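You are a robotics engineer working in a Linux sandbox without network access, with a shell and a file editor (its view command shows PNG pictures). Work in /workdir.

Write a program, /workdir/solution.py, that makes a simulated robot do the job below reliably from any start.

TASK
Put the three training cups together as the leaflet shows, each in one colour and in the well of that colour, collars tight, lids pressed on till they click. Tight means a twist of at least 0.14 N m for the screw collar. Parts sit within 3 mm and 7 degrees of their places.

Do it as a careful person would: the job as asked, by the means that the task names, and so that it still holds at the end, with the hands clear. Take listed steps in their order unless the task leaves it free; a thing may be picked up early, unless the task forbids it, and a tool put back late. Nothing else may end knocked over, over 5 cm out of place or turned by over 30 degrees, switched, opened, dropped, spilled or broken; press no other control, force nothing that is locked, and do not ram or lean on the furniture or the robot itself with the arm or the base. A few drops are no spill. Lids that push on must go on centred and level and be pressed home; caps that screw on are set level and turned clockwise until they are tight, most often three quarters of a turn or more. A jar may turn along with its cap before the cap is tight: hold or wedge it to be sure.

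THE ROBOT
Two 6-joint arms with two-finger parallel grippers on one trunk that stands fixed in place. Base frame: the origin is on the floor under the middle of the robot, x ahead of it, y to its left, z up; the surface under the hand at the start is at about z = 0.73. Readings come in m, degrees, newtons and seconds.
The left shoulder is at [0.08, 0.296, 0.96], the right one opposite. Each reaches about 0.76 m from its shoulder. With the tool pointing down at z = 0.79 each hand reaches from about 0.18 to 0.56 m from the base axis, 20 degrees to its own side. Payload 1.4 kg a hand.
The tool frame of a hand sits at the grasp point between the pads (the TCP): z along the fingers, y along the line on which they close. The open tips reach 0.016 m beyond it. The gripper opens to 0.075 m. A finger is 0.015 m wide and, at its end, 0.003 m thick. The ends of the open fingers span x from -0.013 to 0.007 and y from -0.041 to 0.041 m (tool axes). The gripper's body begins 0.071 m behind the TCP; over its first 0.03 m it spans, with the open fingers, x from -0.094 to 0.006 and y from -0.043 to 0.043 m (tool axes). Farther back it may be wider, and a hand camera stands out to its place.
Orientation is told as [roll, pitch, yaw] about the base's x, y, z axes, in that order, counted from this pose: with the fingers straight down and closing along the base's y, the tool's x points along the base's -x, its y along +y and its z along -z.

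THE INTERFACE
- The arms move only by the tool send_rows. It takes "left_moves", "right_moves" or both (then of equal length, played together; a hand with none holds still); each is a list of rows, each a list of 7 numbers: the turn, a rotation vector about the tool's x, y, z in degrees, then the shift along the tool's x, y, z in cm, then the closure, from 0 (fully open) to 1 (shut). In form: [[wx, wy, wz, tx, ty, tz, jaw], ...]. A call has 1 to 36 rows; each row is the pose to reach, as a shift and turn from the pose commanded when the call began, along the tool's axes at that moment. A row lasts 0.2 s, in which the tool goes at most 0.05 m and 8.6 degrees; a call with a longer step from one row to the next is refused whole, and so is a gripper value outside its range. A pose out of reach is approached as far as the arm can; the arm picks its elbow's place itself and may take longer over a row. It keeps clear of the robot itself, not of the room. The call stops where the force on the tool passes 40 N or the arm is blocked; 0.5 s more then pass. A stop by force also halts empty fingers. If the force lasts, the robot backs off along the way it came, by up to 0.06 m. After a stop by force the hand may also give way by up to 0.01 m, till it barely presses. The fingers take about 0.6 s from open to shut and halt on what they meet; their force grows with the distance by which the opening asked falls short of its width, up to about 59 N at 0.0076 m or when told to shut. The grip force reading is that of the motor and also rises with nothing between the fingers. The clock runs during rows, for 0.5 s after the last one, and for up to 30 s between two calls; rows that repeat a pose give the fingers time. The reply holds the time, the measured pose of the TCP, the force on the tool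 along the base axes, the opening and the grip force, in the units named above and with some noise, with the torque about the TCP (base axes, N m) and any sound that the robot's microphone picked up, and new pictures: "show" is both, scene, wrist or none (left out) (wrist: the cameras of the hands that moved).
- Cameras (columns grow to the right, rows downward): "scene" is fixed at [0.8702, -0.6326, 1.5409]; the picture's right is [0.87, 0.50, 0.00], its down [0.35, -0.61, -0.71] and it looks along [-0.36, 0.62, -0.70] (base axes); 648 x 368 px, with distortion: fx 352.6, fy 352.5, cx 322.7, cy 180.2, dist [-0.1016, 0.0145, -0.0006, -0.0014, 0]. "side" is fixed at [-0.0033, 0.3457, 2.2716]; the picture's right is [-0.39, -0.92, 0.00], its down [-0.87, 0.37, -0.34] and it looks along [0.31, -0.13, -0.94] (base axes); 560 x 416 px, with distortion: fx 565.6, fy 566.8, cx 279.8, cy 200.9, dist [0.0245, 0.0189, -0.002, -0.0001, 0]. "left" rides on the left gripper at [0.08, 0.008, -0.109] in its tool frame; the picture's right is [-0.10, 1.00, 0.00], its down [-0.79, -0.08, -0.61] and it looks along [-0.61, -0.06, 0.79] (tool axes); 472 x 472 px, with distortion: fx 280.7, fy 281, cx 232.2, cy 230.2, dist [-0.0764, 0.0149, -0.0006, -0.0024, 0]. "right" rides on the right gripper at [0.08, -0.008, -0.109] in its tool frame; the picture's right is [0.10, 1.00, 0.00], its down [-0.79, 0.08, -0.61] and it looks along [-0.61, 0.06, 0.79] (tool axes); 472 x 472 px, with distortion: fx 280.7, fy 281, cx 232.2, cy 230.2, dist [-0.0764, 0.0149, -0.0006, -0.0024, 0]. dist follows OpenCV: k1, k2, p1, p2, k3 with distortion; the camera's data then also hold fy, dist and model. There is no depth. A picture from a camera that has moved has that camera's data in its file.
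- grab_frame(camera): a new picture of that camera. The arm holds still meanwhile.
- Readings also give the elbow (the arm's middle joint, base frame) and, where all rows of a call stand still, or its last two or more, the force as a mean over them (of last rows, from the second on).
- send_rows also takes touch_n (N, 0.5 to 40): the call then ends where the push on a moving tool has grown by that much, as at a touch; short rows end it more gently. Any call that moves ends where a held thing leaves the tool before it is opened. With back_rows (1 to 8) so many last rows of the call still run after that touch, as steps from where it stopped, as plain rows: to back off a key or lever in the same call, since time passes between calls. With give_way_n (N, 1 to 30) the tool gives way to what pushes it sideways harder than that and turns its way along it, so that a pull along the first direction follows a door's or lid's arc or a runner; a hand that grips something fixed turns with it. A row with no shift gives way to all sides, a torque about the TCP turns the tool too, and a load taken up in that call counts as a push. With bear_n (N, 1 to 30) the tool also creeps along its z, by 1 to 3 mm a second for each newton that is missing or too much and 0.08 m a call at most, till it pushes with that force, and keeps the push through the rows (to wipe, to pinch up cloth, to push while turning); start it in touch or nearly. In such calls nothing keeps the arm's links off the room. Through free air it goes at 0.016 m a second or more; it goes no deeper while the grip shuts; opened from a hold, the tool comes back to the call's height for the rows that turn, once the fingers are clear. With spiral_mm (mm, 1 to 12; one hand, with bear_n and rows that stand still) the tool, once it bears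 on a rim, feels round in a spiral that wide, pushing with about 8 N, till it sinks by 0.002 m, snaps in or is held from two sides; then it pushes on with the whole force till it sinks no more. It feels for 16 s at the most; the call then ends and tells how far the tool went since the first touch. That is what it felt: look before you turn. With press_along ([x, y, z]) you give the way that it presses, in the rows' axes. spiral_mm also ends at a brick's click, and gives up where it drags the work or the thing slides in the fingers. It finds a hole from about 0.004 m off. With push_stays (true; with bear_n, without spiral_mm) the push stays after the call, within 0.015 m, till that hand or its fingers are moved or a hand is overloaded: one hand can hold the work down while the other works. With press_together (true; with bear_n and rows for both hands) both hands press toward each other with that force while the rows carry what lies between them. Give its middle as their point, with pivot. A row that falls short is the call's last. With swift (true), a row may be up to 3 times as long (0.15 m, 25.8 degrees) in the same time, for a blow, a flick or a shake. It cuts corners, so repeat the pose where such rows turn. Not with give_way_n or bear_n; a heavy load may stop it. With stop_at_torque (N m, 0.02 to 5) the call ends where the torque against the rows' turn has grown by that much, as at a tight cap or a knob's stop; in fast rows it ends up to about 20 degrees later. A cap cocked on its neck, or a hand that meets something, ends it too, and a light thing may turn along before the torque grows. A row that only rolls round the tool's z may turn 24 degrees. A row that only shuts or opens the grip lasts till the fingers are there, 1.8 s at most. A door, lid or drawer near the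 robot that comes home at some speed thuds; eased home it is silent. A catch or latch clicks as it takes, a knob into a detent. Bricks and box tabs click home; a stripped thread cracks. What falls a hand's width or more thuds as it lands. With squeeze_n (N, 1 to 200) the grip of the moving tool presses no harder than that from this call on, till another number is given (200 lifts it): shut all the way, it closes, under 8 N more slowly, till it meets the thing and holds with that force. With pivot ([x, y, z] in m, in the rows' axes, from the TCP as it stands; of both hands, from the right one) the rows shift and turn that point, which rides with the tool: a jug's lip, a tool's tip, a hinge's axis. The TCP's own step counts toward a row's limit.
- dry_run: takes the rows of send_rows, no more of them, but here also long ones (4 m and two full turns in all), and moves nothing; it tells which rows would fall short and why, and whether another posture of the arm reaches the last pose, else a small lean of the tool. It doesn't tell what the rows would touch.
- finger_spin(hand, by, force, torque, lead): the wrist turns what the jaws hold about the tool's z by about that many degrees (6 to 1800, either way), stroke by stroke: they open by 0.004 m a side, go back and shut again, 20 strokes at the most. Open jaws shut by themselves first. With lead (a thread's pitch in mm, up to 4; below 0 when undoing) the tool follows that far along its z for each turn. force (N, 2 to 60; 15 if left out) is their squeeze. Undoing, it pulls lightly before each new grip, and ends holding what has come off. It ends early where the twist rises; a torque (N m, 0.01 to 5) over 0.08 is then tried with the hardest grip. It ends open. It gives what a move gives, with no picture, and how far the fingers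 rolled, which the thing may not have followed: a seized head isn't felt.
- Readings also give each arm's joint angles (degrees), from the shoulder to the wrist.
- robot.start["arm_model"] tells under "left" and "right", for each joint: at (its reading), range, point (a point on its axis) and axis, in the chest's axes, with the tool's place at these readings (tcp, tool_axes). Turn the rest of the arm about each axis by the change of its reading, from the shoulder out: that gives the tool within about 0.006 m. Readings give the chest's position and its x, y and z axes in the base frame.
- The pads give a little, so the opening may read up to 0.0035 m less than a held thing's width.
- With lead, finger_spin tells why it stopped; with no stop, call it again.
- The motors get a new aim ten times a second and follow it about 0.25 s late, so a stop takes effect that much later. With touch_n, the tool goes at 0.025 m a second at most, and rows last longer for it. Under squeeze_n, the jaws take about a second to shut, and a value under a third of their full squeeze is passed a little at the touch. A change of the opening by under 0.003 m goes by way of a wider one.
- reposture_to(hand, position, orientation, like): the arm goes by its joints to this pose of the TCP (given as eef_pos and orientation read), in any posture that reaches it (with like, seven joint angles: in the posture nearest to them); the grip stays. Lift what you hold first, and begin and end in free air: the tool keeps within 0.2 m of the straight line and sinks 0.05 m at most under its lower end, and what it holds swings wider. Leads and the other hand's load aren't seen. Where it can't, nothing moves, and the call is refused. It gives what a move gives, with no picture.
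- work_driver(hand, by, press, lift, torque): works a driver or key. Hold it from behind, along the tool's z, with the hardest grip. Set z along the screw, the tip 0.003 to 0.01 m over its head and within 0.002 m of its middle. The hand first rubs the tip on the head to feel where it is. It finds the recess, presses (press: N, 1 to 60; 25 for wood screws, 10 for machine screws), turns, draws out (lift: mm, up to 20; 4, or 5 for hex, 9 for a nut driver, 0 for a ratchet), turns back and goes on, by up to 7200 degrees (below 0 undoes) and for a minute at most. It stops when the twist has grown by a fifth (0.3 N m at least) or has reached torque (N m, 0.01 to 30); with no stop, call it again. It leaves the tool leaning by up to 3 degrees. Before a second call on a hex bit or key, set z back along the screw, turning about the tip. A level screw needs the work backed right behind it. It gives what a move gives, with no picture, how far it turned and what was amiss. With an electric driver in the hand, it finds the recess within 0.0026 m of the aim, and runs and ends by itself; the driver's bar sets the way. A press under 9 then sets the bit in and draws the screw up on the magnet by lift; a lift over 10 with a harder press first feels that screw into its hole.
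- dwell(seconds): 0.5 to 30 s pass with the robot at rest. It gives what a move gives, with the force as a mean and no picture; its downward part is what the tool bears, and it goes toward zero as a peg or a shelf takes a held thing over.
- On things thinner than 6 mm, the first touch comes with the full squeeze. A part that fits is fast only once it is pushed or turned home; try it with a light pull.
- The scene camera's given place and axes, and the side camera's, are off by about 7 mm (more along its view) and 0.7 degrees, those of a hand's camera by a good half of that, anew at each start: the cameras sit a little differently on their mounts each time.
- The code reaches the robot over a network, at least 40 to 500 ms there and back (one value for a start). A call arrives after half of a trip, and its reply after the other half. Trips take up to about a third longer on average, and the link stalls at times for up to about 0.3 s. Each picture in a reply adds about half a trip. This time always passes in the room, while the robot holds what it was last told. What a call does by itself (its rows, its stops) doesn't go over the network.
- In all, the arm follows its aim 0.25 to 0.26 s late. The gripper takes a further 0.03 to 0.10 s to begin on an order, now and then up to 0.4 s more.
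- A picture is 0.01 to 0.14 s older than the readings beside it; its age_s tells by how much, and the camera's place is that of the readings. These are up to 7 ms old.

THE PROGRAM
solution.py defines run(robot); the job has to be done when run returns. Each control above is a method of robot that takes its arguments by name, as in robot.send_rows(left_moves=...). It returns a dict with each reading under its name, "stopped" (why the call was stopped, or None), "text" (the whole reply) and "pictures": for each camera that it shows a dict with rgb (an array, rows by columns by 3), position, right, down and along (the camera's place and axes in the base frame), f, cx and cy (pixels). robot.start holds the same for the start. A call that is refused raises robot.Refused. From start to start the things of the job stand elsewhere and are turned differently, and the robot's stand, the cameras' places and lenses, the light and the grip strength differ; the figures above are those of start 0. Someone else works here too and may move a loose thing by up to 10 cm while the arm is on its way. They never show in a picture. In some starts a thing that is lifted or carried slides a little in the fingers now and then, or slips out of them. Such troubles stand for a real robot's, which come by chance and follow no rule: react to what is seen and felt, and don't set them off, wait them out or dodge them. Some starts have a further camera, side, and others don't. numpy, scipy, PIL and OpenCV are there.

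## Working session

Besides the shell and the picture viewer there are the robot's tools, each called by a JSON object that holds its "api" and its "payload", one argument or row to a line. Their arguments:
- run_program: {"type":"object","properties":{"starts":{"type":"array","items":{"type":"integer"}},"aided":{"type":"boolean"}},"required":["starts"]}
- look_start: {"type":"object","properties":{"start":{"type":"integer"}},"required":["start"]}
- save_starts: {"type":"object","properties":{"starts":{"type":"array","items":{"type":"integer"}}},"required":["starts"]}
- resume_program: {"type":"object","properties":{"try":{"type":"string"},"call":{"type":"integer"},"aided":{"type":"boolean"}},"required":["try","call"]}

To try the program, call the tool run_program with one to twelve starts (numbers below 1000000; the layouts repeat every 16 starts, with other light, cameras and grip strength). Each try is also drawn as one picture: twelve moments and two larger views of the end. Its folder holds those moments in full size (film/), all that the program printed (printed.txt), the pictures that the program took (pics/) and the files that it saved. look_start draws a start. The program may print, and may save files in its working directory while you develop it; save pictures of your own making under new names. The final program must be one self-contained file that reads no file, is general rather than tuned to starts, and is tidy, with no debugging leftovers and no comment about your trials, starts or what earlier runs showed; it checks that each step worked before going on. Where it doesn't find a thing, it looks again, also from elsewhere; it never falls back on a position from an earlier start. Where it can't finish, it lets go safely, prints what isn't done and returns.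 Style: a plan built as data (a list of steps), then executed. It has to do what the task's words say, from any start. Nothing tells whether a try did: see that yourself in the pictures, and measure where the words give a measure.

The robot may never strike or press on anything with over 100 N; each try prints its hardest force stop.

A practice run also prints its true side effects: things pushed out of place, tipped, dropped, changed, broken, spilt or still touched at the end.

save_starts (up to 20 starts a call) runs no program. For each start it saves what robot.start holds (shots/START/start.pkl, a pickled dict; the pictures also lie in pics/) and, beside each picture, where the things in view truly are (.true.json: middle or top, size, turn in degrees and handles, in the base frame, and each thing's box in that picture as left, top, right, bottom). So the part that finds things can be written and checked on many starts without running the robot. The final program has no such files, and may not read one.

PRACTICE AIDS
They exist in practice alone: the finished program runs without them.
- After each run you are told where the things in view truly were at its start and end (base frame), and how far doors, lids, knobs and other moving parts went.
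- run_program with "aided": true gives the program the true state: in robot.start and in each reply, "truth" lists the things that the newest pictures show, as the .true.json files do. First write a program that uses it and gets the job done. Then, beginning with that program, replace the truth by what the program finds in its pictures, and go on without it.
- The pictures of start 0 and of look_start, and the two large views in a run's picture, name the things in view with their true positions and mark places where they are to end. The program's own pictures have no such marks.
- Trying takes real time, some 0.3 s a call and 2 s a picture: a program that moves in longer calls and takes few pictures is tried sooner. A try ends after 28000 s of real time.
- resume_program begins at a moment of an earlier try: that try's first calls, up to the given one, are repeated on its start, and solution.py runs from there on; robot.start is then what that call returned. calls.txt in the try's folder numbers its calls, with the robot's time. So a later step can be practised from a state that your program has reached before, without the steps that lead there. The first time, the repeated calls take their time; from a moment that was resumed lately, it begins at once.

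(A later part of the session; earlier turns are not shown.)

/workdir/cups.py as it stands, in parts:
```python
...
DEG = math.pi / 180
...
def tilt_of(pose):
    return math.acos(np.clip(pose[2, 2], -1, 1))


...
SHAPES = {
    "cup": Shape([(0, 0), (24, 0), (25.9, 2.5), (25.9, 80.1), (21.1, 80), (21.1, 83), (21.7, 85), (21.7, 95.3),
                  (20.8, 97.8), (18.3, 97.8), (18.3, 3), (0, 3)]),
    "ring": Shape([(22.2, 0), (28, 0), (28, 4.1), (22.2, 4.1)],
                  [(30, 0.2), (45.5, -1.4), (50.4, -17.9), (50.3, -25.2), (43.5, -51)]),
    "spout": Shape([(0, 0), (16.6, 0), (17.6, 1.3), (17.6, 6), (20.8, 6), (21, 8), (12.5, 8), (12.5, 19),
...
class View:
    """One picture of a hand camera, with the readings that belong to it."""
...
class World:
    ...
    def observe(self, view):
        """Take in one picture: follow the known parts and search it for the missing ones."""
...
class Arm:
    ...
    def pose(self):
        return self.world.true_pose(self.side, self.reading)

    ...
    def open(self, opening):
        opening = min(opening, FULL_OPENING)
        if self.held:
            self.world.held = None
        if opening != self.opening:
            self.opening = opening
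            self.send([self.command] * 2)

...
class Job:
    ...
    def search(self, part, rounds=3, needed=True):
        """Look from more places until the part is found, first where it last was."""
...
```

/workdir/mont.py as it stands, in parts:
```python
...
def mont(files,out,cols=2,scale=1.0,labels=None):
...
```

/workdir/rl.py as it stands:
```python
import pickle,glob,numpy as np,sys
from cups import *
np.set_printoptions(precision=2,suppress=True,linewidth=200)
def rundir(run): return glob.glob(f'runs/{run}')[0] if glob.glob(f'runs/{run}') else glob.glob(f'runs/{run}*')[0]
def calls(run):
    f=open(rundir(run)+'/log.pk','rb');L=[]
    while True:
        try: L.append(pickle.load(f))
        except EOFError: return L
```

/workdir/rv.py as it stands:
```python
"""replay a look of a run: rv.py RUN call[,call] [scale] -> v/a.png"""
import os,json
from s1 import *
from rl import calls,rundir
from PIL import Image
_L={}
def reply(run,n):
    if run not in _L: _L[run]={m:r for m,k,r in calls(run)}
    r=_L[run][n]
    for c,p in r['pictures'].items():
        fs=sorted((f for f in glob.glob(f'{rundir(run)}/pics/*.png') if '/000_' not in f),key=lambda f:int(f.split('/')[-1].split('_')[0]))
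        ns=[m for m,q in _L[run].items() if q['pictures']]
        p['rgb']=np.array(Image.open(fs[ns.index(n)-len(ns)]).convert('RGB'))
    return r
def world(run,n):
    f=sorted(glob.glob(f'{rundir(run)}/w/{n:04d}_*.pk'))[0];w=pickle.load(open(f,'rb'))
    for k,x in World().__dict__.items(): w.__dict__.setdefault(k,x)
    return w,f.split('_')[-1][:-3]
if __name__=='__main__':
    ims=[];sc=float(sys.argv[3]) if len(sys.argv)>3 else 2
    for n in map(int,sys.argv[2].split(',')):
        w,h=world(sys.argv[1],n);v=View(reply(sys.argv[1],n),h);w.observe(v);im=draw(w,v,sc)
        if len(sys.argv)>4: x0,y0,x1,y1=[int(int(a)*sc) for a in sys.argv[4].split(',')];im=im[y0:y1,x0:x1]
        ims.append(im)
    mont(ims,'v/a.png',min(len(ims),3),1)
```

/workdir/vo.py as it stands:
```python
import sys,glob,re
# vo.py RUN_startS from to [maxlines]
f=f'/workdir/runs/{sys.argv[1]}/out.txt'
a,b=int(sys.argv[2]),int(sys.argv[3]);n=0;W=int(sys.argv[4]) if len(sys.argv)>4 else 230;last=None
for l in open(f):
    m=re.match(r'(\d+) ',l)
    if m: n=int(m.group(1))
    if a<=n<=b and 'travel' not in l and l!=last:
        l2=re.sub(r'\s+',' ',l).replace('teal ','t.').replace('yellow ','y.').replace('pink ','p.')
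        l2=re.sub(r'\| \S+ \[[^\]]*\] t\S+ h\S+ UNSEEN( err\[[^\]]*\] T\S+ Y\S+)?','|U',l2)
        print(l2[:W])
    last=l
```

```bash
cd /workdir; python3 vo.py 030_start49 370 381 200; echo; grep -E "plan|placing|PRINT|let go|closed" runs/030_start50/out.txt | awk '$1>95 && $1<300' | cut -c1-210
```

```text
370 1031s ===== 13 set the collar on the y.cup real 1442 cpu 94 
370 1031s plan t y.collar [622.3 -477.0 729.4] t0.6 h2 UNSEEN err[10.2 -6.9 -0.1] T0 Y-19.0 r [617.9 -472.9 751.9] q[ 32 104 25] d0.489 lean31 b30 w52 c1.5 -> False 
374 1042s look r | y.collar [621.9 -476.7 729.4] t0.5 h5 q0.76/114 err[9.8 -6.7 -0.1] T0 Y-19.0 |U 
375 1046s !! stopped in row 15 (right hand): the force on the tool passed its limit at 40 N (the readings are from after the stop); the commanded pose is now the measured one 
375 1046s PRINT set the collar on the y.cup: the right arm did not get through: stopped in row 15 (right hand): the force on the tool passed its limit at 40 N (the readings are from after the stop); t
377 1049s plan t y.collar [621.9 -476.7 729.4] t0.5 h5 q0.76/114 err[9.8 -6.7 -0.1] T0 Y-19.0 r [618.4 -471.9 751.9] q[ 40 109 37] d0.499 lean30 b30 w52 c1.6 -> False 
379 1052s regain None 
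381 1056s look r | y.collar [621.8 -476.6 729.5] t0.5 h5 q0.70/114 err[9.8 -6.6 -0.0] T0 Y-19.0 |U 

101 246s  plan t pink cup [452.0 456.8 739.1] t3.1 h8 q0.71/108 err[7.6 -0.1 -1.9] T0 Y115.0 l [451.8 457.7 806.2] q[22 95 16] d0.364 lean22 b25 w52 c0.0 -> False
137 324s  plan t pink cup [452.5 457.1 738.5] t3.6 h10 q0.74/102 err[8.4 0.5 -2.6] T0 Y115.0 l [452.8 458.4 805.5] q[23 96 18] d0.368 lean21 b25 w52 c0.1 -> False
143 337s  plan t pink cup [454.1 455.2 735.8] t3.6 h17 q0.62/168 err[11.2 -4.2 -5.3] T0 Y115.0 l [455.4 453.7 802.8] q[21 90 -4] d0.365 lean22 b25 w52 c0.0 -> False
179 414s  plan t pink cup [452.1 456.9 739.2] t2.6 h0 q0.73/107 err[7.5 -0.5 -1.8] T0 Y115.0 l [451.4 457.6 806.3] q[20 92  8] d0.361 lean23 b25 w52 c0.0 -> False
215 493s  plan t pink cup [451.6 456.7 739.2] t3.3 h0 q0.73/109 err[7.4 -0.1 -1.9] T0 Y115.0 l [451.4 458.1 806.3] q[21 92  8] d0.363 lean22 b25 w52 c0.0 -> False
251 572s  plan t pink cup [451.5 456.6 738.7] t4.1 h29 q0.70/106 err[7.7 0.2 -2.4] T0 Y115.0 l [452.4 458.1 805.8] q[25 97 21] d0.371 lean21 b25 w52 c0.1 -> False
257 584s  plan t pink cup [452.7 455.2 739.8] t0.4 h11 q0.78/169 err[7.1 -3.8 -1.2] T0 Y115.0 l [450.5 453.9 806.8] q[17 92  4] d0.350 lean25 b25 w52 c0.0 -> False
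259 589s PRINT stand the pink cup in its well: the pink cup does not come to sit
294 665s  plan t pink cup [451.2 456.3 739.9] t2.4 h3 q0.73/109 err[6.4 -1.1 -1.1] T0 Y115.0 l [450.3 456.9 807.0] q[20 94 11] d0.359 lean23 b25 w52 c0.0 -> False
```

```bash
cd /workdir; python3 vo.py 030_start53 145 160 200; echo; python3 vo.py 030_start56 195 210 200; echo;  python3 vo.py 030_start58 230 252 200
```

```text
148 405s look l | spout [355.7 -26.1 729.9] t0.2 h-3 q0.84/124 err[3.7 0.8 -0.1] T0 Y-104.0 | t.cup [459.3 36.0 748.3] t0.4 h-2 q0.80/65 err[3.4 0.2 0.3] T0 Y-149.0 
149 410s creep [-1.7 1.1 -1.8] [0.3 0.3 -0.0] F [-0.2, 0.3, -0.7] 
150 413s creep [-1.1 1.9 -0.3] [0.3 0.2 -0.1] F [-0.2, 0.5, 0.9] 
151 416s creep [0.1 0.1 1.0] [-0.0 -0.2 0.1] F [1.1, 0.0, -0.6] 
152 418s PRINT put a spout on the t.cup: the left hand did not get the grip it meant to 
154 422s plan t spout [355.7 -26.1 729.9] t0.2 h-3 q0.84/124 l [352.6 -22.9 770.9] q[20 90 0] d0.379 lean20 b20 w16 c0.0 -> False 
157 426s look l ~spout | spout [380.7 -64.7 723.2] t0.8 h92 q0.65/133 err[8.7 -6.9 -6.8] T0 Y-65.0 | t.cup [459.2 36.0 748.3] t0.3 h-2 q0.84/66 err[3.4 0.3 0.3] T0 Y-149.0 
157 426s plan t spout [380.7 -64.7 723.2] t0.8 h92 q0.65/133 err[8.7 -6.9 -6.8] T0 Y-65.0 r [375.1 -67.0 763.2] q[ -3 100 19] d0.294 lean30 b30 w16 c0.1 -> False 

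195 517s !! head pan, tilt: [7.1, 57.8] 
196 519s !! head pan, tilt: [7.1, 57.8] 
197 520s !! head pan, tilt: [7.1, 57.8] 
197 520s look l | p.ring [459.2 -54.0 828.6] t0.4 h89 q0.77/71 err[2.1 2.2 2.1] T0 Y-90.0 | p.cup [458.9 -53.7 748.5] t0.3 h-62 q0.72/74 err[3.0 2.0 0.5] T0 Y168.0 
197 520s ===== 8 put a spout on the t.cup real 737 cpu 48 
197 520s plan t spout [364.7 41.9 730.0] t0.7 h3 UNSEEN err[3.5 1.8 0.0] T0 Y-98.0 l [360.0 45.5 770.0] q[-3 90 -2] d0.293 lean30 b30 w16 c0.1 -> False 
198 524s !! head pan, tilt: [7.1, 57.8] 
199 527s !! head pan, tilt: [7.1, 57.8] 
200 528s !! head pan, tilt: [7.1, 57.8] 
200 528s look l ~spout | spout [364.8 41.9 730.0] t0.7 h3 q0.77/135 err[3.6 1.8 -0.0] T0 Y-98.0 | t.cup [459.3 137.7 748.5] t0.4 h56 q0.76/43 err[3.2 2.0 0.5] T0 Y-175.0 
201 533s !! head pan, tilt: [7.1, 57.8] 
201 533s creep [-0.1 0.9 0.7] [0.0 -0.2 -0.0] F [-1.6, -0.3, -0.6] 
202 536s !! head pan, tilt: [7.1, 57.8] 
202 536s PRINT put a spout on the t.cup: the left hand did not get the grip it meant to 
203 537s !! head pan, tilt: [7.1, 57.8] 
204 539s !! head pan, tilt: [7.1, 57.8] 
204 539s plan t spout [364.8 41.9 730.0] t0.7 h3 q0.77/135 err[-9.4 15.8 -0.0] T0 Y-98.0 l [360.1 45.6 770.0] q[-3 90 -2] d0.293 lean30 b30 w16 c0.1 -> False 
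205 540s !! head pan, tilt: [7.1, 57.8] 
206 542s !! head pan, tilt: [7.1, 57.8] 
207 543s !! head pan, tilt: [7.1, 57.8] 
207 543s look l ~spout | spout [382.9 23.0 725.7] t1.2 h-5 q0.70/133 err[9.1 -3.4 -4.3] T0 Y-98.0 | t.cup [459.3 137.7 748.5] t0.4 h56 q0.77/43 err[3.3 2.0 0.5] T0 Y-175.0 
207 543s plan t spout [382.9 23.0 725.7] t1.2 h-5 q0.70/133 err[9.1 -3.4 -4.3] T0 Y-98.0 r [377.1 19.4 764.7] q[-11 104 20] d0.317 lean40 b40 w16 c0.3 -> False 
208 549s !! head pan, tilt: [7.1, 57.8] 
209 550s !! head pan, tilt: [7.1, 57.8] 
210 556s !! head pan, tilt: [7.1, 57.8] 

231 619s look l | spout [510.5 236.2 840.9] t0.1 h30 q0.87/114 err[3.5 1.2 0.9] T0 Y17.0 | t.cup [510.5 235.7 748.3] t0.3 h-41 q0.92/37 err[4.6 0.9 0.3] T0 Y138.0 
231 619s ===== 9 put a spout on the y.cup real 893 cpu 67 
231 619s plan t spout [610.0 -104.6 741.2] t0.2 h13 q0.84/59 err[4.9 -1.6 0.2] T0 Y-162.0 r [602.6 -106.3 779.5] q[-3 95 5] d0.418 lean45 b45 w16 c0.4 -> False 
235 630s look r | spout [609.9 -104.4 741.2] t0.2 h14 q0.77/133 err[4.9 -1.4 0.2] T0 Y-162.0 |U 
236 634s creep [-2.9 -1.2 -3.3] [-0.4 0.5 0.0] F [0.3, 0.5, 0.0] 
237 637s creep [-1.2 -1.1 -0.9] [0.0 0.2 -0.1] F [-0.9, 0.6, -0.8] 
238 639s creep [0.2 -0.2 -0.1] [-0.0 0.0 0.1] F [-0.3, -0.1, 0.2] 
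239 642s closed 14.7 
241 645s look r | spout [606.9 -103.9 764.6] t0.7 h16 q0.71/118 err[5.1 -1.8 0.6] T1 Y-162.0 |U grip [-1.1 -0.1 -0.4] [-1.6 0.8 -2.0] w14.7 
241 645s placing r [505.8 137.0 880.9] q[22 91 2] d0.478 lean46 
243 652s look r | spout [514.6 140.2 883.1] t11.9 h44 q0.46/119 err[3.7 0.5 0.7] T12 Y-134.0 | y.cup [509.4 139.9 748.5] t0.3 h-2 q0.62/61 err[3.6 0.9 0.5] T0 Y-45.0 grip [-0.7 -0.2 -0.8] [-1.4 1.5 -2
244 656s creep [0.6 -0.9 -0.4] [-0.0 0.1 -0.1] F [2.3, 2.2, -0.9] 
245 656s look r |U |U grip [-0.7 -0.2 -0.8] [-1.4 1.5 -2.0] w14.7 
246 660s creep [0.3 0.1 0.6] [0.1 0.1 -0.0] F [0.1, 0.4, -0.6] 
247 660s look r |U | y.cup [509.8 139.6 748.5] t0.3 h-2 q0.69/64 err[4.0 0.7 0.5] T0 Y-45.0 grip [-0.7 -0.2 -0.8] [-1.4 1.5 -2.0] w14.7 
248 664s creep [-0.4 -0.0 0.6] [0.1 -0.1 -0.1] F [0.7, 1.3, -1.3] 
249 664s look r |U | y.cup [509.7 139.7 748.5] t0.3 h-2 q0.68/63 err[3.9 0.7 0.5] T0 Y-45.0 grip [-0.7 -0.2 -0.8] [-1.4 1.5 -2.0] w14.7 
249 664s PRINT put a spout on the y.cup: the spout cannot be lined up with its seat 
250 667s PRINT put aside spout 
250 667s placing r [346.5 -3.4 770.6] q[-32 93 3] d0.249 lean46 
252 673s look r | spout [352.3 5.0 756.9] t0.9 h42 q0.81/118 err[3.1 -0.3 0.9] T1 Y-133.0 | y.cup [509.8 139.5 748.5] t0.2 h-2 q0.84/38 err[4.0 0.5 0.5] T0 Y-45.0 grip [-0.7 -0.2 -0.8] [1.0 1.7 0.3] w
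```

```bash
cd /workdir; grep -v "head pan" runs/030_start50/out.txt | awk '$1>=101 && $1<=145' | grep -v travel | cut -c1-190 | head -40; grep -v "head pan" runs/030_start50/out.txt | awk '$1>=294 && $1<=305' | grep -v travel | cut -c1-190; cat mv.py
```

```text
101 246s   look l +pink cup | pink cup [452.0 456.8 739.1] t3.1 h8 q0.71/108 err[7.6 -0.1 -1.9] T0 Y115.0 | holder [455.7 34.8 741.0] t0.0 h-1 q0.93/32 err[0.7 -5.2 0.5] T0 Y-90.0
101 246s  plan t pink cup [452.0 456.8 739.1] t3.1 h8 q0.71/108 err[7.6 -0.1 -1.9] T0 Y115.0 l [451.8 457.7 806.2] q[22 95 16] d0.364 lean22 b25 w52 c0.0 -> False
103 251s   look l | pink cup [452.0 456.8 739.1] t3.1 h8 UNSEEN err[7.6 -0.1 -1.9] T0 Y115.0 | holder [455.7 34.8 741.0] t0.0 h-1 UNSEEN
105 255s   look l | pink cup LOST | holder [455.7 34.8 741.0] t0.0 h-1 UNSEEN
107 258s   look l | pink cup LOST | holder [455.7 34.8 741.0] t0.0 h-1 UNSEEN
109 263s   look l | pink cup LOST | holder [455.7 34.7 741.0] t0.0 h-1 UNSEEN
111 267s   look l | pink cup LOST | holder [455.7 34.7 741.0] t0.0 h-1 q0.93/34 err[0.7 -5.3 0.5] T0 Y-90.0
113 271s   look l | pink cup LOST | holder [455.7 34.7 741.0] t0.0 h-1 UNSEEN
115 275s   look l | pink cup LOST | holder [455.8 34.8 741.0] t0.0 h-1 q0.83/68 err[0.8 -5.2 0.5] T0 Y-90.0
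117 278s   look l | pink cup LOST | holder [455.8 34.7 741.0] t0.0 h-1 q0.85/87 err[0.8 -5.3 0.5] T0 Y-90.0
120 289s   look r | pink cup LOST | holder [455.7 34.7 741.0] t0.0 h-1 q0.87/116
122 293s   look r | pink cup LOST | holder [455.7 34.7 741.0] t0.0 h-1 UNSEEN
124 298s   look r | pink cup LOST | holder [455.7 34.7 741.0] t0.0 h-1 q0.76/83
126 302s   look r | pink cup LOST | holder [455.8 34.7 741.0] t0.0 h-1 UNSEEN
128 306s   look r | pink cup LOST | holder [455.7 34.7 741.0] t0.0 h-1 UNSEEN
131 313s   look l | pink cup LOST | holder [455.7 34.7 741.0] t0.0 h-1 UNSEEN
133 316s   look l | pink cup LOST | holder [455.7 34.7 741.0] t0.0 h-1 UNSEEN
135 320s   look l | pink cup LOST | holder [455.9 34.7 741.0] t0.0 h-1 UNSEEN
137 324s   look l +pink cup | pink cup [452.5 457.1 738.5] t3.6 h10 q0.74/102 err[8.4 0.5 -2.6] T0 Y115.0 | holder [455.9 34.7 741.0] t0.0 h-1 q0.94/32 err[0.9 -5.3 0.5] T0 Y-90.0
137 324s  plan t pink cup [452.5 457.1 738.5] t3.6 h10 q0.74/102 err[8.4 0.5 -2.6] T0 Y115.0 l [452.8 458.4 805.5] q[23 96 18] d0.368 lean21 b25 w52 c0.1 -> False
139 329s   look l | pink cup [452.5 457.1 738.5] t3.6 h10 UNSEEN err[8.4 0.5 -2.6] T0 Y115.0 | holder [455.9 34.7 741.0] t0.0 h-1 UNSEEN
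141 334s   look l | pink cup LOST | holder [455.8 34.7 741.0] t0.0 h-1 UNSEEN
143 337s   look l +pink cup | pink cup [454.1 455.2 735.8] t3.6 h17 q0.62/168 err[11.2 -4.2 -5.3] T0 Y115.0 | holder [455.8 34.7 741.0] t0.0 h-1 UNSEEN
143 337s  plan t pink cup [454.1 455.2 735.8] t3.6 h17 q0.62/168 err[11.2 -4.2 -5.3] T0 Y115.0 l [455.4 453.7 802.8] q[21 90 -4] d0.365 lean22 b25 w52 c0.0 -> False
145 341s   look l | pink cup [454.1 455.2 735.8] t3.6 h17 UNSEEN err[11.2 -4.2 -5.3] T0 Y115.0 | holder [455.8 34.7 741.0] t0.0 h-1 UNSEEN
294 665s   look l +pink cup | pink cup [451.2 456.3 739.9] t2.4 h3 q0.73/109 err[6.4 -1.1 -1.1] T0 Y115.0 | holder [456.0 34.9 741.0] t0.0 h-1 q0.95/32 err[1.0 -5.1 0.5] T0 Y-90.0
294 665s  plan t pink cup [451.2 456.3 739.9] t2.4 h3 q0.73/109 err[6.4 -1.1 -1.1] T0 Y115.0 l [450.3 456.9 807.0] q[20 94 11] d0.359 lean23 b25 w52 c0.0 -> False
296 670s   look l | pink cup [451.2 456.3 739.9] t2.4 h3 UNSEEN err[6.4 -1.1 -1.1] T0 Y115.0 | holder [456.0 34.9 741.0] t0.0 h-1 UNSEEN
298 675s   look l | pink cup LOST | holder [456.0 34.9 741.0] t0.0 h-1 UNSEEN
300 678s   look l +pink cup | pink cup [452.5 454.9 740.0] t0.5 h2 q0.76/167 err[7.0 -4.0 -1.0] T0 Y115.0 | holder [456.0 34.9 741.0] t0.0 h-1 UNSEEN
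300 678s  plan t pink cup [452.5 454.9 740.0] t0.5 h2 q0.76/167 err[7.0 -4.0 -1.0] T0 Y115.0 l [450.2 454.1 807.0] q[17 88 -5] d0.350 lean24 b25 w52 c0.0 -> False
302 682s   look l | pink cup [451.9 455.1 739.6] t0.7 h3 q0.70/168 err[6.5 -3.8 -1.4] T0 Y115.0 | holder [456.0 34.9 741.0] t0.0 h-1 UNSEEN
303 687s     creep [-0.9 -1.0 -1.9] [-0.3 0.4 0.2] F [0.3, -0.7, 0.2]
304 689s     creep [-0.9 0.0 -0.6] [-0.2 0.1 -0.1] F [-0.5, 0.1, -0.3]
305 692s     closed 51.1
"""mv.py run:call run:call ... -> v/a.png  (env SC scale, CROP)"""
from rv import *
ims=[];sc=float(os.environ.get('SC',1.3))
for a in sys.argv[1:]:
    run,n=a.split(':');n=int(n)
    w,h=world(run,n);v=View(reply(run,n),h);w.observe(v);im=draw(w,v,sc)
    if 'CROP' in os.environ: x0,y0,x1,y1=[int(int(a)*sc) for a in os.environ['CROP'].split(',')];im=im[y0:y1,x0:x1]
    im=im.copy();cv2.putText(im,a,(3,12),0,.45,(255,255,255),1,cv2.LINE_AA);ims.append(im)
mont(ims,'v/a.png',min(len(ims),int(os.environ.get('COLS',3))),1)
```

```bash
cd /workdir; export OMP_NUM_THREADS=1; cat rv.py; SC=1 python3 mv.py 030_start50:103 030_start50:105 030_start50:107 030_start50:137 030_start50:300 030_start58:245
```

```text
"""replay a look of a run: rv.py RUN call[,call] [scale] -> v/a.png"""
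import os,json
from s1 import *
from rl import calls,rundir
from PIL import Image
_L={}
def reply(run,n):
    if run not in _L: _L[run]={m:r for m,k,r in calls(run)}
    r=_L[run][n]
    for c,p in r['pictures'].items():
        fs=sorted((f for f in glob.glob(f'{rundir(run)}/pics/*.png') if '/000_' not in f),key=lambda f:int(f.split('/')[-1].split('_')[0]))
        ns=[m for m,q in _L[run].items() if q['pictures']]
        p['rgb']=np.array(Image.open(fs[ns.index(n)-len(ns)]).convert('RGB'))
    return r
def world(run,n):
    f=sorted(glob.glob(f'{rundir(run)}/w/{n:04d}_*.pk'))[0];w=pickle.load(open(f,'rb'))
    for k,x in World().__dict__.items(): w.__dict__.setdefault(k,x)
    return w,f.split('_')[-1][:-3]
if __name__=='__main__':
    ims=[];sc=float(sys.argv[3]) if len(sys.argv)>3 else 2
    for n in map(int,sys.argv[2].split(',')):
        w,h=world(sys.argv[1],n);v=View(reply(sys.argv[1],n),h);w.observe(v);im=draw(w,v,sc)
        if len(sys.argv)>4: x0,y0,x1,y1=[int(int(a)*sc) for a in sys.argv[4].split(',')];im=im[y0:y1,x0:x1]
        ims.append(im)
    mont(ims,'v/a.png',min(len(ims),3),1)
```

View /workdir/v/a.png

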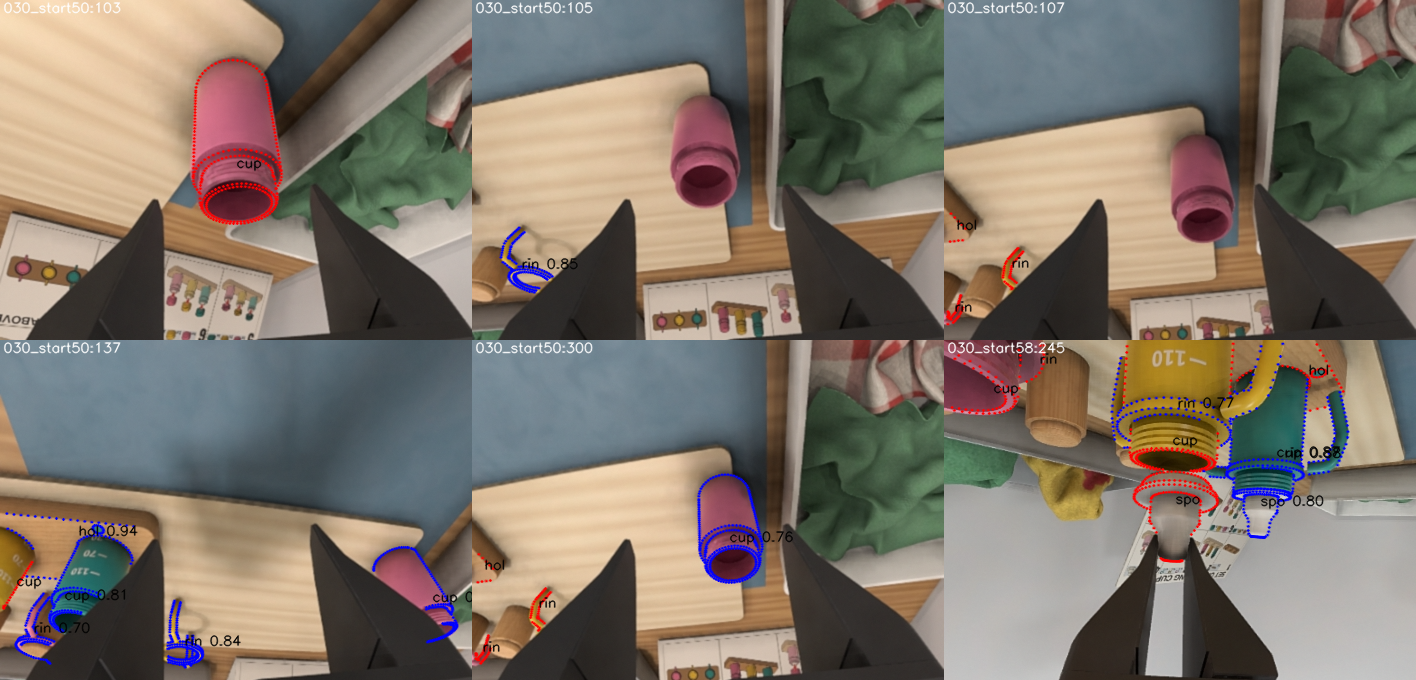

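```bash
cd /workdir; cat src/p3_vision.py
```

```text
# ---------------------------------------------------------------- pictures

# A finger's outline as the hand camera sees it (tool axes; y counts from the pad).
FINGER = np.array([(6, 23.7, -50), (5.8, 7.6, -10.7), (6.2, 2.5, 16), (5.5, 0, 16),
                   (-6.5, 0, 16), (-35.7, 0, -25), (-70, 0, -50)]) * MM
GRIPPER_BODY_ROW = 0.71
EDGE_NOISE = 0.6
BOARD_CHROMA = np.array([0.11, -0.19])
GLARE = 243

Outline = namedtuple("Outline", "pose points tangents outwards silhouette colours")
Edges = namedtuple("Edges", "points rays normals weights silhouette counted")
Match = namedtuple("Match", "pose quality count information pull middle")


def soft_step(x):
    return 1 / (1 + np.exp(-np.clip(x, -30, 30)))


def sample(image, places):
    places = places.astype(np.float32)
    return cv2.remap(image, places[..., 0], places[..., 1], cv2.INTER_LINEAR, borderMode=cv2.BORDER_REPLICATE)


def finger_outline(opening, sign):
    return (FINGER + (0, opening / 2, 0)) * (1, sign, 1)


def peak_offsets(strength, score, steps):
    """For each row: the sub-pixel place of its best scoring peak, and that peak's column."""
    rows, best = np.arange(len(score)), score.argmax(1)
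    before, top, after = (strength[rows, best + k] for k in range(3))
    bend = np.minimum(before - 2 * top + after, -1e-6)
    return steps[best] + 0.5 * np.clip(0.5 * (before - after) / bend, -0.5, 0.5), best


class View:
    """One picture of a hand camera, with the readings that belong to it."""

    def __init__(self, reply, side):
        picture = reply["pictures"][side]
        self.side, self.reading = side, tool_reading(reply, side)
        self.opening = reply[side + "_gripper_width"]
        self.rgb = np.asarray(picture["rgb"], np.float32)
        self.height, self.width = self.rgb.shape[:2]
        self.focal = picture["f"]
        self.matrix = np.array([[self.focal, 0, picture["cx"]],
                                [0, picture.get("fy", self.focal), picture["cy"]], [0, 0, 1]])
        self.distortion = np.array(picture.get("dist", np.zeros(5)), float)
        u, _, v = np.linalg.svd(np.c_[picture["right"], picture["down"], picture["along"]])
        self.stated_mount = inverse(self.reading) @ frame(u @ v, picture["position"])
        self.tool = self.camera = self.hidden = self.colours = None
        red, green, blue = cv2.split(np.log(cv2.GaussianBlur(self.rgb, (0, 0), 0.6) + 12))
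        self.chroma = cv2.merge([red - green, blue - green])

    def classify(self, board_chroma):
        """How teal, yellow, pink and white each pixel is; above zero means it has that colour."""
        red, blue = cv2.split(self.chroma + np.float32(BOARD_CHROMA - board_chroma))
        pink = red + 0.9 * blue
        self.colours = cv2.merge([np.minimum(-pink, 0.15 - red) - 0.27, -blue - 1.25 * np.maximum(red, 0) - 0.22,
                                  pink - 0.25, 2 * (0.085 - cv2.magnitude(red - 0.045, blue + 0.055))])

    def mask(self, colour):
        mask = (self.colours[..., colour] > 0) & (self.hidden == 0)
        if colour == WHITE:
            mask &= (self.rgb[..., 1] > 45) & (self.rgb[..., 0] < GLARE)
            mask = cv2.morphologyEx(mask.astype(np.uint8), cv2.MORPH_OPEN, np.ones((4, 4), np.uint8)) > 0
        return mask

    def pixels(self, points):
        """Pixel places of points in the camera's frame."""
        depth = np.maximum(points[:, 2], MM)
        x, y = np.clip(points[:, 0] / depth, -1.6, 1.6), np.clip(points[:, 1] / depth, -1.6, 1.6)
        k1, k2, p1, p2, k3 = self.distortion
        square = x * x + y * y
        gain = 1 + square * (k1 + square * (k2 + square * k3))
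        bent = np.stack([x * gain + 2 * p1 * x * y + p2 * (square + 2 * x * x),
                         y * gain + 2 * p2 * x * y + p1 * (square + 2 * y * y)], 1)
        return bent * np.diag(self.matrix)[:2] + self.matrix[:2, 2]

    def project(self, points):
        return self.pixels(carry(inverse(self.camera), points))

    def rays(self, pixels):
        """Points at depth 1 (x and y only) behind the pixels."""
        flat = np.asarray(pixels, float).reshape(-1, 1, 2)
        return cv2.undistortPointsIter(flat, self.matrix, self.distortion, None, None, (3, 12, 1e-6)).reshape(-1, 2)

    def on_level(self, pixel, level):
        """Where the pixel's ray meets a level; far away if it never does."""
        ray = self.camera[:3, :3] @ np.r_[self.rays(pixel)[0], 1]
        return self.camera[:3, 3] + ray * (level - self.camera[2, 3]) / min(ray[2], -0.01)

    def hide_gripper(self, mount):
        self.hidden = np.zeros((self.height, self.width), np.uint8)
        self.hidden[int(GRIPPER_BODY_ROW * self.height):] = 1
        for sign in (1, -1):
            corners = self.pixels(carry(inverse(mount), finger_outline(self.opening, sign)))
            cv2.fillPoly(self.hidden, [np.round(corners).astype(np.int32)], 1)
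        self.hidden = cv2.dilate(self.hidden, np.ones((5, 5), np.uint8))

    def shows(self, points):
        """Which points, in the camera's frame, lie in the picture and clear of the gripper."""
        pixels = self.pixels(points)
        shown = (points[:, 2] > 0.03) & (pixels > 3).all(1) & (pixels < (self.width - 4, self.height - 4)).all(1)
        shown[shown] = self.hidden[pixels[shown, 1].astype(int), pixels[shown, 0].astype(int)] == 0
        return shown

    def profiles(self, image, pixels, normals, steps):
        """Values of the image across each edge, averaged a little along it."""
        places = pixels[:, None] + steps[:, None] * normals[:, None]
        aside = (normals[:, ::-1] * (1, -1))[:, None]
        return (sample(image, places) + sample(image, places + aside) + sample(image, places - aside)) / 3

    def lines(self, pixels, normals):
        """Edge lines through the pixels, undistorted: their rays and their normals in pixels."""
        rays = self.rays(pixels)
        run = unit(self.rays(pixels + normals[:, ::-1] * (1, -1)) - rays)
        return rays, run[:, ::-1] * (-self.focal, self.focal)

    def outline(self, shape, colour, pose, others):
        """The part of the shape's outline that nothing hides."""
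        local = inverse(self.camera) @ pose
        eye = inverse(local)[:3, 3]
        outline = shape.outline(eye, colour)
        shown = self.shows(carry(local, outline[0]))
        point, tangent, normal, silhouette, tint = (column[shown] for column in outline)
        sight = unit(eye - point)
        out = unit(cross(tangent, sight))
        out *= np.sign((out * normal).sum(1))[:, None]
        seen = ~blocks(shape, point + 0.5 * MM * (out + sight) + 0.3 * MM * normal, sight)
        for other, other_colour, other_pose in others:
            into = inverse(other_pose) @ pose
            back = sight @ into[:3, :3].T
            for margin in (-MM, MM):
                seen[seen] = ~blocks(other, carry(into, (point + margin * out)[seen]), back[seen], np.linalg.norm(eye))
            if other_colour == colour:
                edge = seen & silhouette
                silhouette[edge] = ~blocks(other, carry(into, (point + MM * out)[edge]), -back[edge])
        if colour is not None:
            edge = seen & silhouette
            silhouette[edge] = ~blocks(shape, (point + 1.2 * MM * out)[edge], -sight[edge])
        return Outline(pose, *(column[seen] for column in (point, tangent, out, silhouette, tint)))

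    def edges(self, outline, pose, reach):
        """Picture edges within `reach` pixels of the outline, put at the pose."""
        _, point, tangent, out, silhouette, tint = outline
        if len(point) < 12:
            return None
        local = inverse(self.camera) @ pose
        pixels = self.pixels(carry(local, point))
        normals = unit(self.pixels(carry(local, point + 0.1 * MM * tangent)) - pixels)[:, ::-1] * (1, -1)
        normals *= np.sign((normals * (self.pixels(carry(local, point + 0.1 * MM * out)) - pixels)).sum(1))[:, None]
        steps = np.arange(-reach - 2, reach + 2.01, 0.5)
        colours = self.profiles(self.rgb, pixels, normals, steps)
        change = colours[:, 2:] - colours[:, :-2]
        change = np.linalg.norm(change - 0.45 * change.mean(2, keepdims=True), axis=2)
        strength = change[:, 2:-2] / 2 + (change[:, 1:-3] + change[:, 3:-1]) / 4
        rows = np.arange(len(point))
        member = sample(self.colours, pixels[:, None] + steps[:, None] * normals[:, None])[rows, :, tint]
        inner, outer = member[:, :-8], member[:, 8:]
        if tint[0] == WHITE:
            fitting = np.where(silhouette[:, None], np.clip(0.45 + 4 * (inner - outer), 0.05, 1), 0.7)
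            fitting *= soft_step((inner + 0.55) / 0.08)
        else:
            border = np.clip(6 * (inner - outer), 0, 1) * soft_step((inner + 0.15) / 0.03)
            fitting = np.where(silhouette[:, None], border, soft_step(np.maximum(inner, outer) / 0.03))
            fitting[tint < 0] = 1
        middle = strength[:, 1:-1]
        fitting *= (middle >= strength[:, :-2]) & (middle > strength[:, 2:])
        steps = steps[4:-4]
        places, best = peak_offsets(strength, np.sqrt(middle) * fitting * np.exp(-0.5 * (steps / reach) ** 2), steps)
        top = middle[rows, best] ** 2
        weights = np.minimum(1.5 * fitting[rows, best], 1) * top / (top + 20)
        rays, normals = self.lines(pixels + places[:, None] * normals, normals)
        return Edges(point, rays, normals, weights, silhouette, np.where(silhouette, 1.0, 0.3))


def misfit(edges, pose, camera):
    """Pixel distances of the outline from its edges, and their slopes for a nudge of the pose."""
    arms = edges.points @ pose[:3, :3].T
    seen = carry(inverse(camera), arms + pose[:3, 3])
    rays = seen[:, :2] / seen[:, 2:]
    slope = np.c_[edges.normals, -(rays * edges.normals).sum(1)] / seen[:, 2:] @ camera[:3, :3].T
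    return ((rays - edges.rays) * edges.normals).sum(1), np.c_[slope, cross(arms, slope)]


def align(find_edges, pose, doubt, camera, reaches):
    """Move a pose, within its covariance `doubt`, until its outline lies on the picture's edges."""
    start, prior = pose, np.linalg.inv(doubt)
    for reach in reaches:
        edges = find_edges(pose, reach)
        if edges is None:
            return None
        for stage in range(4):
            error, slope = misfit(edges, pose, camera)
            width = 0.4 + reach / (2 + stage)
            weights = edges.weights * edges.counted / (EDGE_NOISE * (1 + (error / width) ** 2)) ** 2
            information, pull = slope.T @ (slope * weights[:, None]), -slope.T @ (weights * error)
            step = np.linalg.solve(information + prior, pull - prior @ offset(pose, start))
            pose, error, pull = nudge(pose, step), error + slope @ step, pull - information @ step
    found = edges.weights * np.exp(-0.5 * (error / 0.9) ** 2)
    return Match(pose, found @ edges.counted / edges.counted.sum(), edges.counted.sum(), information, pull,
                 carry(pose, edges.points).mean(0))


def match_shape(view, shape, colour, pose, doubt, others, reaches):
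    """Fit a shape to the picture; `others` are (shape, colour, pose) of what may hide it."""
    def sight(other, other_pose):
        ray = carry(other_pose, other.centre[None])[0] - view.camera[:3, 3]
        return unit(ray), math.asin(min(1.0, other.radius / np.linalg.norm(ray)))

    ray, size = sight(shape, pose)
    near = []
    for other in others:
        other_ray, other_size = sight(other[0], other[2])
        if ray @ other_ray > math.cos(size + other_size):
            near.append(other)
    outline = view.outline(shape, colour, pose, near)

    def find_edges(at, reach):
        nonlocal outline
        step = offset(at, outline.pose)
        if np.linalg.norm(step[:3]) > 4 * MM or np.linalg.norm(step[3:]) > 3 * DEG:
            outline = view.outline(shape, colour, at, near)
        return view.edges(outline, at, reach)

    return align(find_edges, pose, doubt, view.camera, reaches)


def find_mount(view):
    """The camera's true seat on its hand, from the outline of the fingers."""
    brightness = view.rgb.mean(2)
    points, tangents, signs = [], [], []
    for sign in (1, -1):
        corners = finger_outline(view.opening, sign)[:-1]
        for a, b in zip(corners, corners[1:]):
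            for point in along(a, b, 2.5 * MM):
                points.append(point)
                tangents.append(unit(b - a))
                signs.append(sign)
    points, tangents, signs = np.array(points), np.array(tangents), np.array(signs)

    def find_edges(tool, reach):
        pixels = view.pixels(carry(tool, points))
        normals = unit(view.pixels(carry(tool, points + 0.1 * MM * tangents)) - pixels)[:, ::-1] * (-1, 1)
        normals *= signs[:, None]
        steps = np.arange(-reach - 1, reach + 1.01, 0.5)
        values = view.profiles(brightness, pixels, normals, steps)
        rise = values[:, 2:] - values[:, :-2]
        middle, steps = rise[:, 1:-1], steps[2:-2]
        score = middle / (values[:, 2:-2] + 10) * (middle >= rise[:, 2:]) * (middle >= rise[:, :-2])
        places, best = peak_offsets(rise, score * np.exp(-0.5 * (steps / reach) ** 2), steps)
        top = np.maximum(middle[np.arange(len(best)), best], 0) ** 2
        rays, normals = view.lines(pixels + places[:, None] * normals, normals)
        return Edges(points, rays, normals, top / (top + 36), signs > 0, np.ones(len(points)))

    tool = inverse(view.stated_mount)
    about = lever(tool[:3, 3])
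    doubt = about @ spread(3 * MM, 4 * MM, 0.25 * DEG, 0.25 * DEG) @ about.T
    match = align(find_edges, tool, doubt, np.eye(4), (20, 16, 12, 8, 6, 4, 3, 3))
    return inverse(match.pose), match.quality


def steady_mount(views):
    """The camera's seat as the clearer of several pictures have it."""
    found = sorted(map(find_mount, views), key=lambda entry: -entry[1])
    mounts = [mount for mount, quality in found if quality > 0.75 * found[0][1]]
    return nudge(mounts[0], np.median([offset(mount, mounts[0]) for mount in mounts], 0))


def stamp(view, shape, pose, corner, size, scale):
    """The shape's silhouette on a grid of `size` cells of `scale` pixels that begins at `corner`."""
    cells = np.clip((view.project(carry(pose, shape.cloud)) - corner) / scale + 0.5, 0, size - 1).astype(int)
    image = np.zeros((size, size), np.float32)
    image[cells[:, 1], cells[:, 0]] = 1
    image = cv2.morphologyEx(image, cv2.MORPH_CLOSE, np.ones((3, 3), np.uint8))
    return image * cv2.blur(image, (3, 3)) ** 1.5


def blobs(mask, least):
    """Middles and areas of the mask's patches, largest first."""
    joined = cv2.dilate(mask.astype(np.uint8), np.ones((3, 3), np.uint8))
    _, _, stats, middles = cv2.connectedComponentsWithStats(joined)
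    areas = stats[:, cv2.CC_STAT_AREA]
    return [(middles[i], areas[i]) for i in np.argsort(-areas) if i > 0 and areas[i] >= least]


def likely_poses(view, pixel, mask, unknown, kinds, support):
    """(overlap, kind, pose) for each way a part may lie on the patch at `pixel`, at the support's height."""
    size, slack = 64, 11
    middle = view.on_level(pixel, support + 0.025)
    scale = 2.8 * MM * view.focal / carry(inverse(view.camera), middle[None])[0, 2]
    corner = pixel - scale * size / 2
    ticks = np.roll(np.arange(size), slack) * scale
    places = np.stack(np.meshgrid(ticks + corner[0], ticks + corner[1]), -1).astype(np.float32)
    patch = cv2.remap(mask.astype(np.float32), places, None, cv2.INTER_LINEAR)
    known = np.maximum(patch, 1 - cv2.remap(unknown.astype(np.float32), places, None, cv2.INTER_LINEAR, borderValue=1))
    patch, known = fft.rfft2(patch), fft.rfft2(known)
    guesses = []
    for kind in kinds:
        shape = SHAPES[kind]
        for tilt, count, span, usual in LIES[kind]:
            pose = resting(kind, tilt * DEG, 0, support)
            level = carry(pose, shape.centre[None])[0, 2]
            poses = [spin(heading) @ pose for heading in np.arange(count) * span * DEG / count]
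            place = shift(*view.on_level(pixel, level)[:2])
            stamps = np.array([stamp(view, shape, place @ pose, corner, size, scale) for pose in poses])
            halos = np.array([cv2.dilate(np.sign(image), np.ones((9, 9), np.uint8)) for image in stamps])
            inner, outer = fft.rfft2(stamps).conj(), fft.rfft2(halos).conj()
            common, visible, around = (fft.irfft2(product)[:, :2 * slack + 1, :2 * slack + 1]
                                       for product in (patch * inner, known * inner, patch * outer))
            unseen = stamps.sum((1, 2), keepdims=True) - visible
            overlap = common / (visible + around - common + 0.25 * unseen + 5)
            for i in np.argsort(-overlap.max((1, 2)))[:2]:
                _, score, _, cell = cv2.minMaxLoc(overlap[i].copy())
                place = view.on_level(pixel + (np.array(cell) - slack) * scale, level)
                guesses.append((score * (1 if usual else 0.85), kind, shift(*place[:2]) @ poses[i]))
    return guesses
```

```bash
cd /workdir; export OMP_NUM_THREADS=1; cat > s27.py <<'E'
from rv import *
import cups as C
run=sys.argv[1]
ms=C.match_shape
def m2(view,shape,colour,pose,doubt,others,reaches):
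    r=ms(view,shape,colour,pose,doubt,others,reaches)
    if colour==COL: print('   ',[k for k in SHAPES if SHAPES[k] is shape][0],reaches,r and ('q%.2f n%d'%(r.quality,r.count),np.round(r.pose[:3,3]*1000,1),round(tilt_of(r.pose)/DEG,1)))
    return r
C.match_shape=m2;COL=int(sys.argv[2]);ims=[]
for n in map(int,sys.argv[3].split(',')):
    w,h=world(run,n);v=View(reply(run,n),h);print(n);w.observe(v)
    ims+=[v.rgb.astype(np.uint8),np.repeat(np.clip(128+v.colours[...,COL]*400,0,255).astype(np.uint8)[...,None],3,2)]
mont([i[:340] for i in ims],'v/a.png',4,1)
E
python3 s27.py 030_start50 2 103,105,107,300
```

```text
103
    cup [10, 6, 4, 2] ('q0.45 n167', array([450.5, 457. , 735.8]), 6.4)
    cup (16, 10, 6, 4, 2) ('q0.39 n168', array([449.8, 456.4, 735.3]), 8.7)
    cup (8, 6, 4, 3, 2) ('q0.48 n168', array([450.5, 457. , 737.2]), 3.5)
105
    cup (8, 6, 4, 3, 2) ('q0.51 n167', array([454.3, 456.9, 728.1]), 5.6)
    cup (8, 6, 4, 3, 2) ('q0.40 n169', array([519.3, 456.3, 756.8]), 77.2)
    cup (8, 6, 4, 3, 2) ('q0.30 n127', array([433.4, 454.3, 762.4]), 97.8)
107
    cup (8, 6, 4, 3, 2) ('q0.56 n169', array([454.3, 454.9, 734.2]), 4.7)
    cup (8, 6, 4, 3, 2) ('q0.35 n169', array([517.5, 452.1, 774.6]), 84.9)
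    cup (8, 6, 4, 3, 2) ('q0.35 n130', array([430.3, 456.9, 763.2]), 83.8)
300
    cup (8, 6, 4, 3, 2) ('q0.76 n167', array([452.8, 454.9, 739.6]), 0.6)
    cup (8, 6, 4, 3, 2) ('q0.38 n169', array([515.1, 451.4, 776. ]), 83.3)
    cup (8, 6, 4, 3, 2) ('q0.36 n129', array([432.3, 455.1, 761.8]), 84.2)
```

View /workdir/v/a.png

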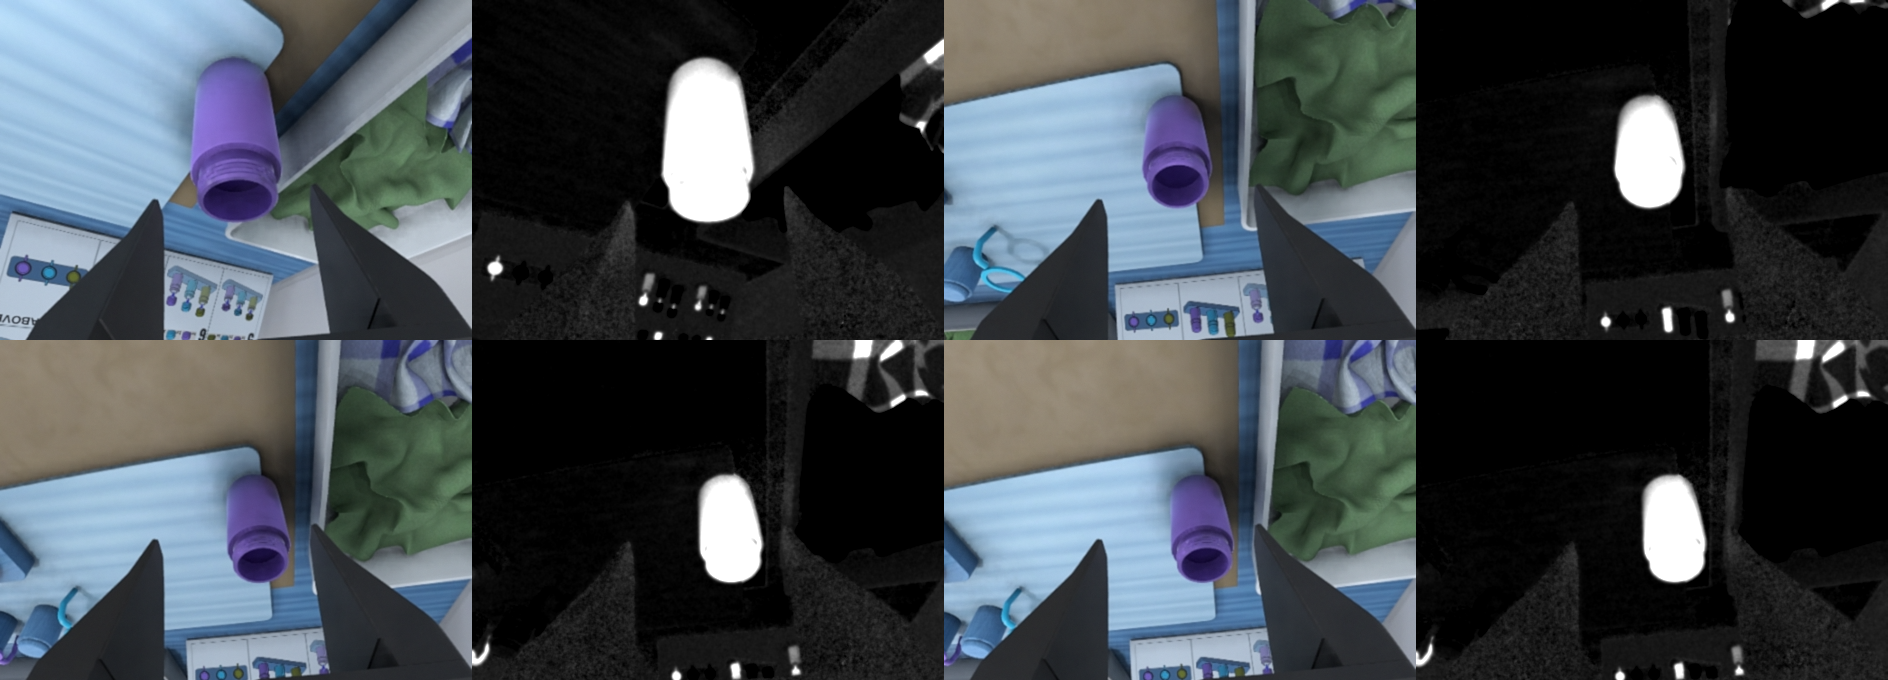

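```bash
cd /workdir; export OMP_NUM_THREADS=1; python3 s27.py 030_start58 3 243,245,249 | cut -c1-100 | awk '{printf "%s ", ($1=="spout" ? $0 ~ /None/ ? "-" : substr($0, index($0,"q0"), 5) : "\n" $0)}'; python3 - <<'E'
import re,glob,numpy as np,collections
Q=collections.defaultdict(list)
for f in sorted(glob.glob('runs/0[23][06]*/out.txt')):
    for l in open(f):
        g=re.search(r'look \w .*?\| (?:\w+ )?(\w+) \[.*?\] t\S+ h\S+ (UNSEEN|q(\S+)/).*grip \[',l)
        if g: Q[g.group(1)].append(float(g.group(3) or 0))
print()
for k,v in Q.items(): v=np.array(v);print(k,len(v),'unseen',(v==0).sum(),np.percentile(v[v>0],[1,5,25,50]))
E
```

```text
243 q0.46 q0.44 q0.48 q0.47 q0.35 q0.47 q0.44 q0.29 q0.27 q0.17 q0.21 q0.20 q0.18 q0.18 q0.17 q0.14 q0.82 
245 q0.38 q0.23 q0.38 q0.39 q0.40 q0.36 q0.32 q0.23 q0.23 q0.14 q0.17 q0.09 q0.07 q0.10 q0.10 q0.17 q0.80 
249 q0.39 q0.25 q0.40 q0.39 q0.42 q0.40 q0.31 q0.25 q0.23 q0.17 q0.16 q0.10 q0.09 q0.11 q0.05 q0.16 q0.81 
ring 413 unseen 18 [0.65 0.72 0.79 0.83]
cup 328 unseen 0 [0.56 0.6  0.67 0.71]
spout 298 unseen 4 [0.4793 0.58   0.72   0.775 ]
collar 342 unseen 1 [0.508 0.6   0.76  0.81 ]
lid 355 unseen 3 [0.4451 0.51   0.61   0.74  ]
```

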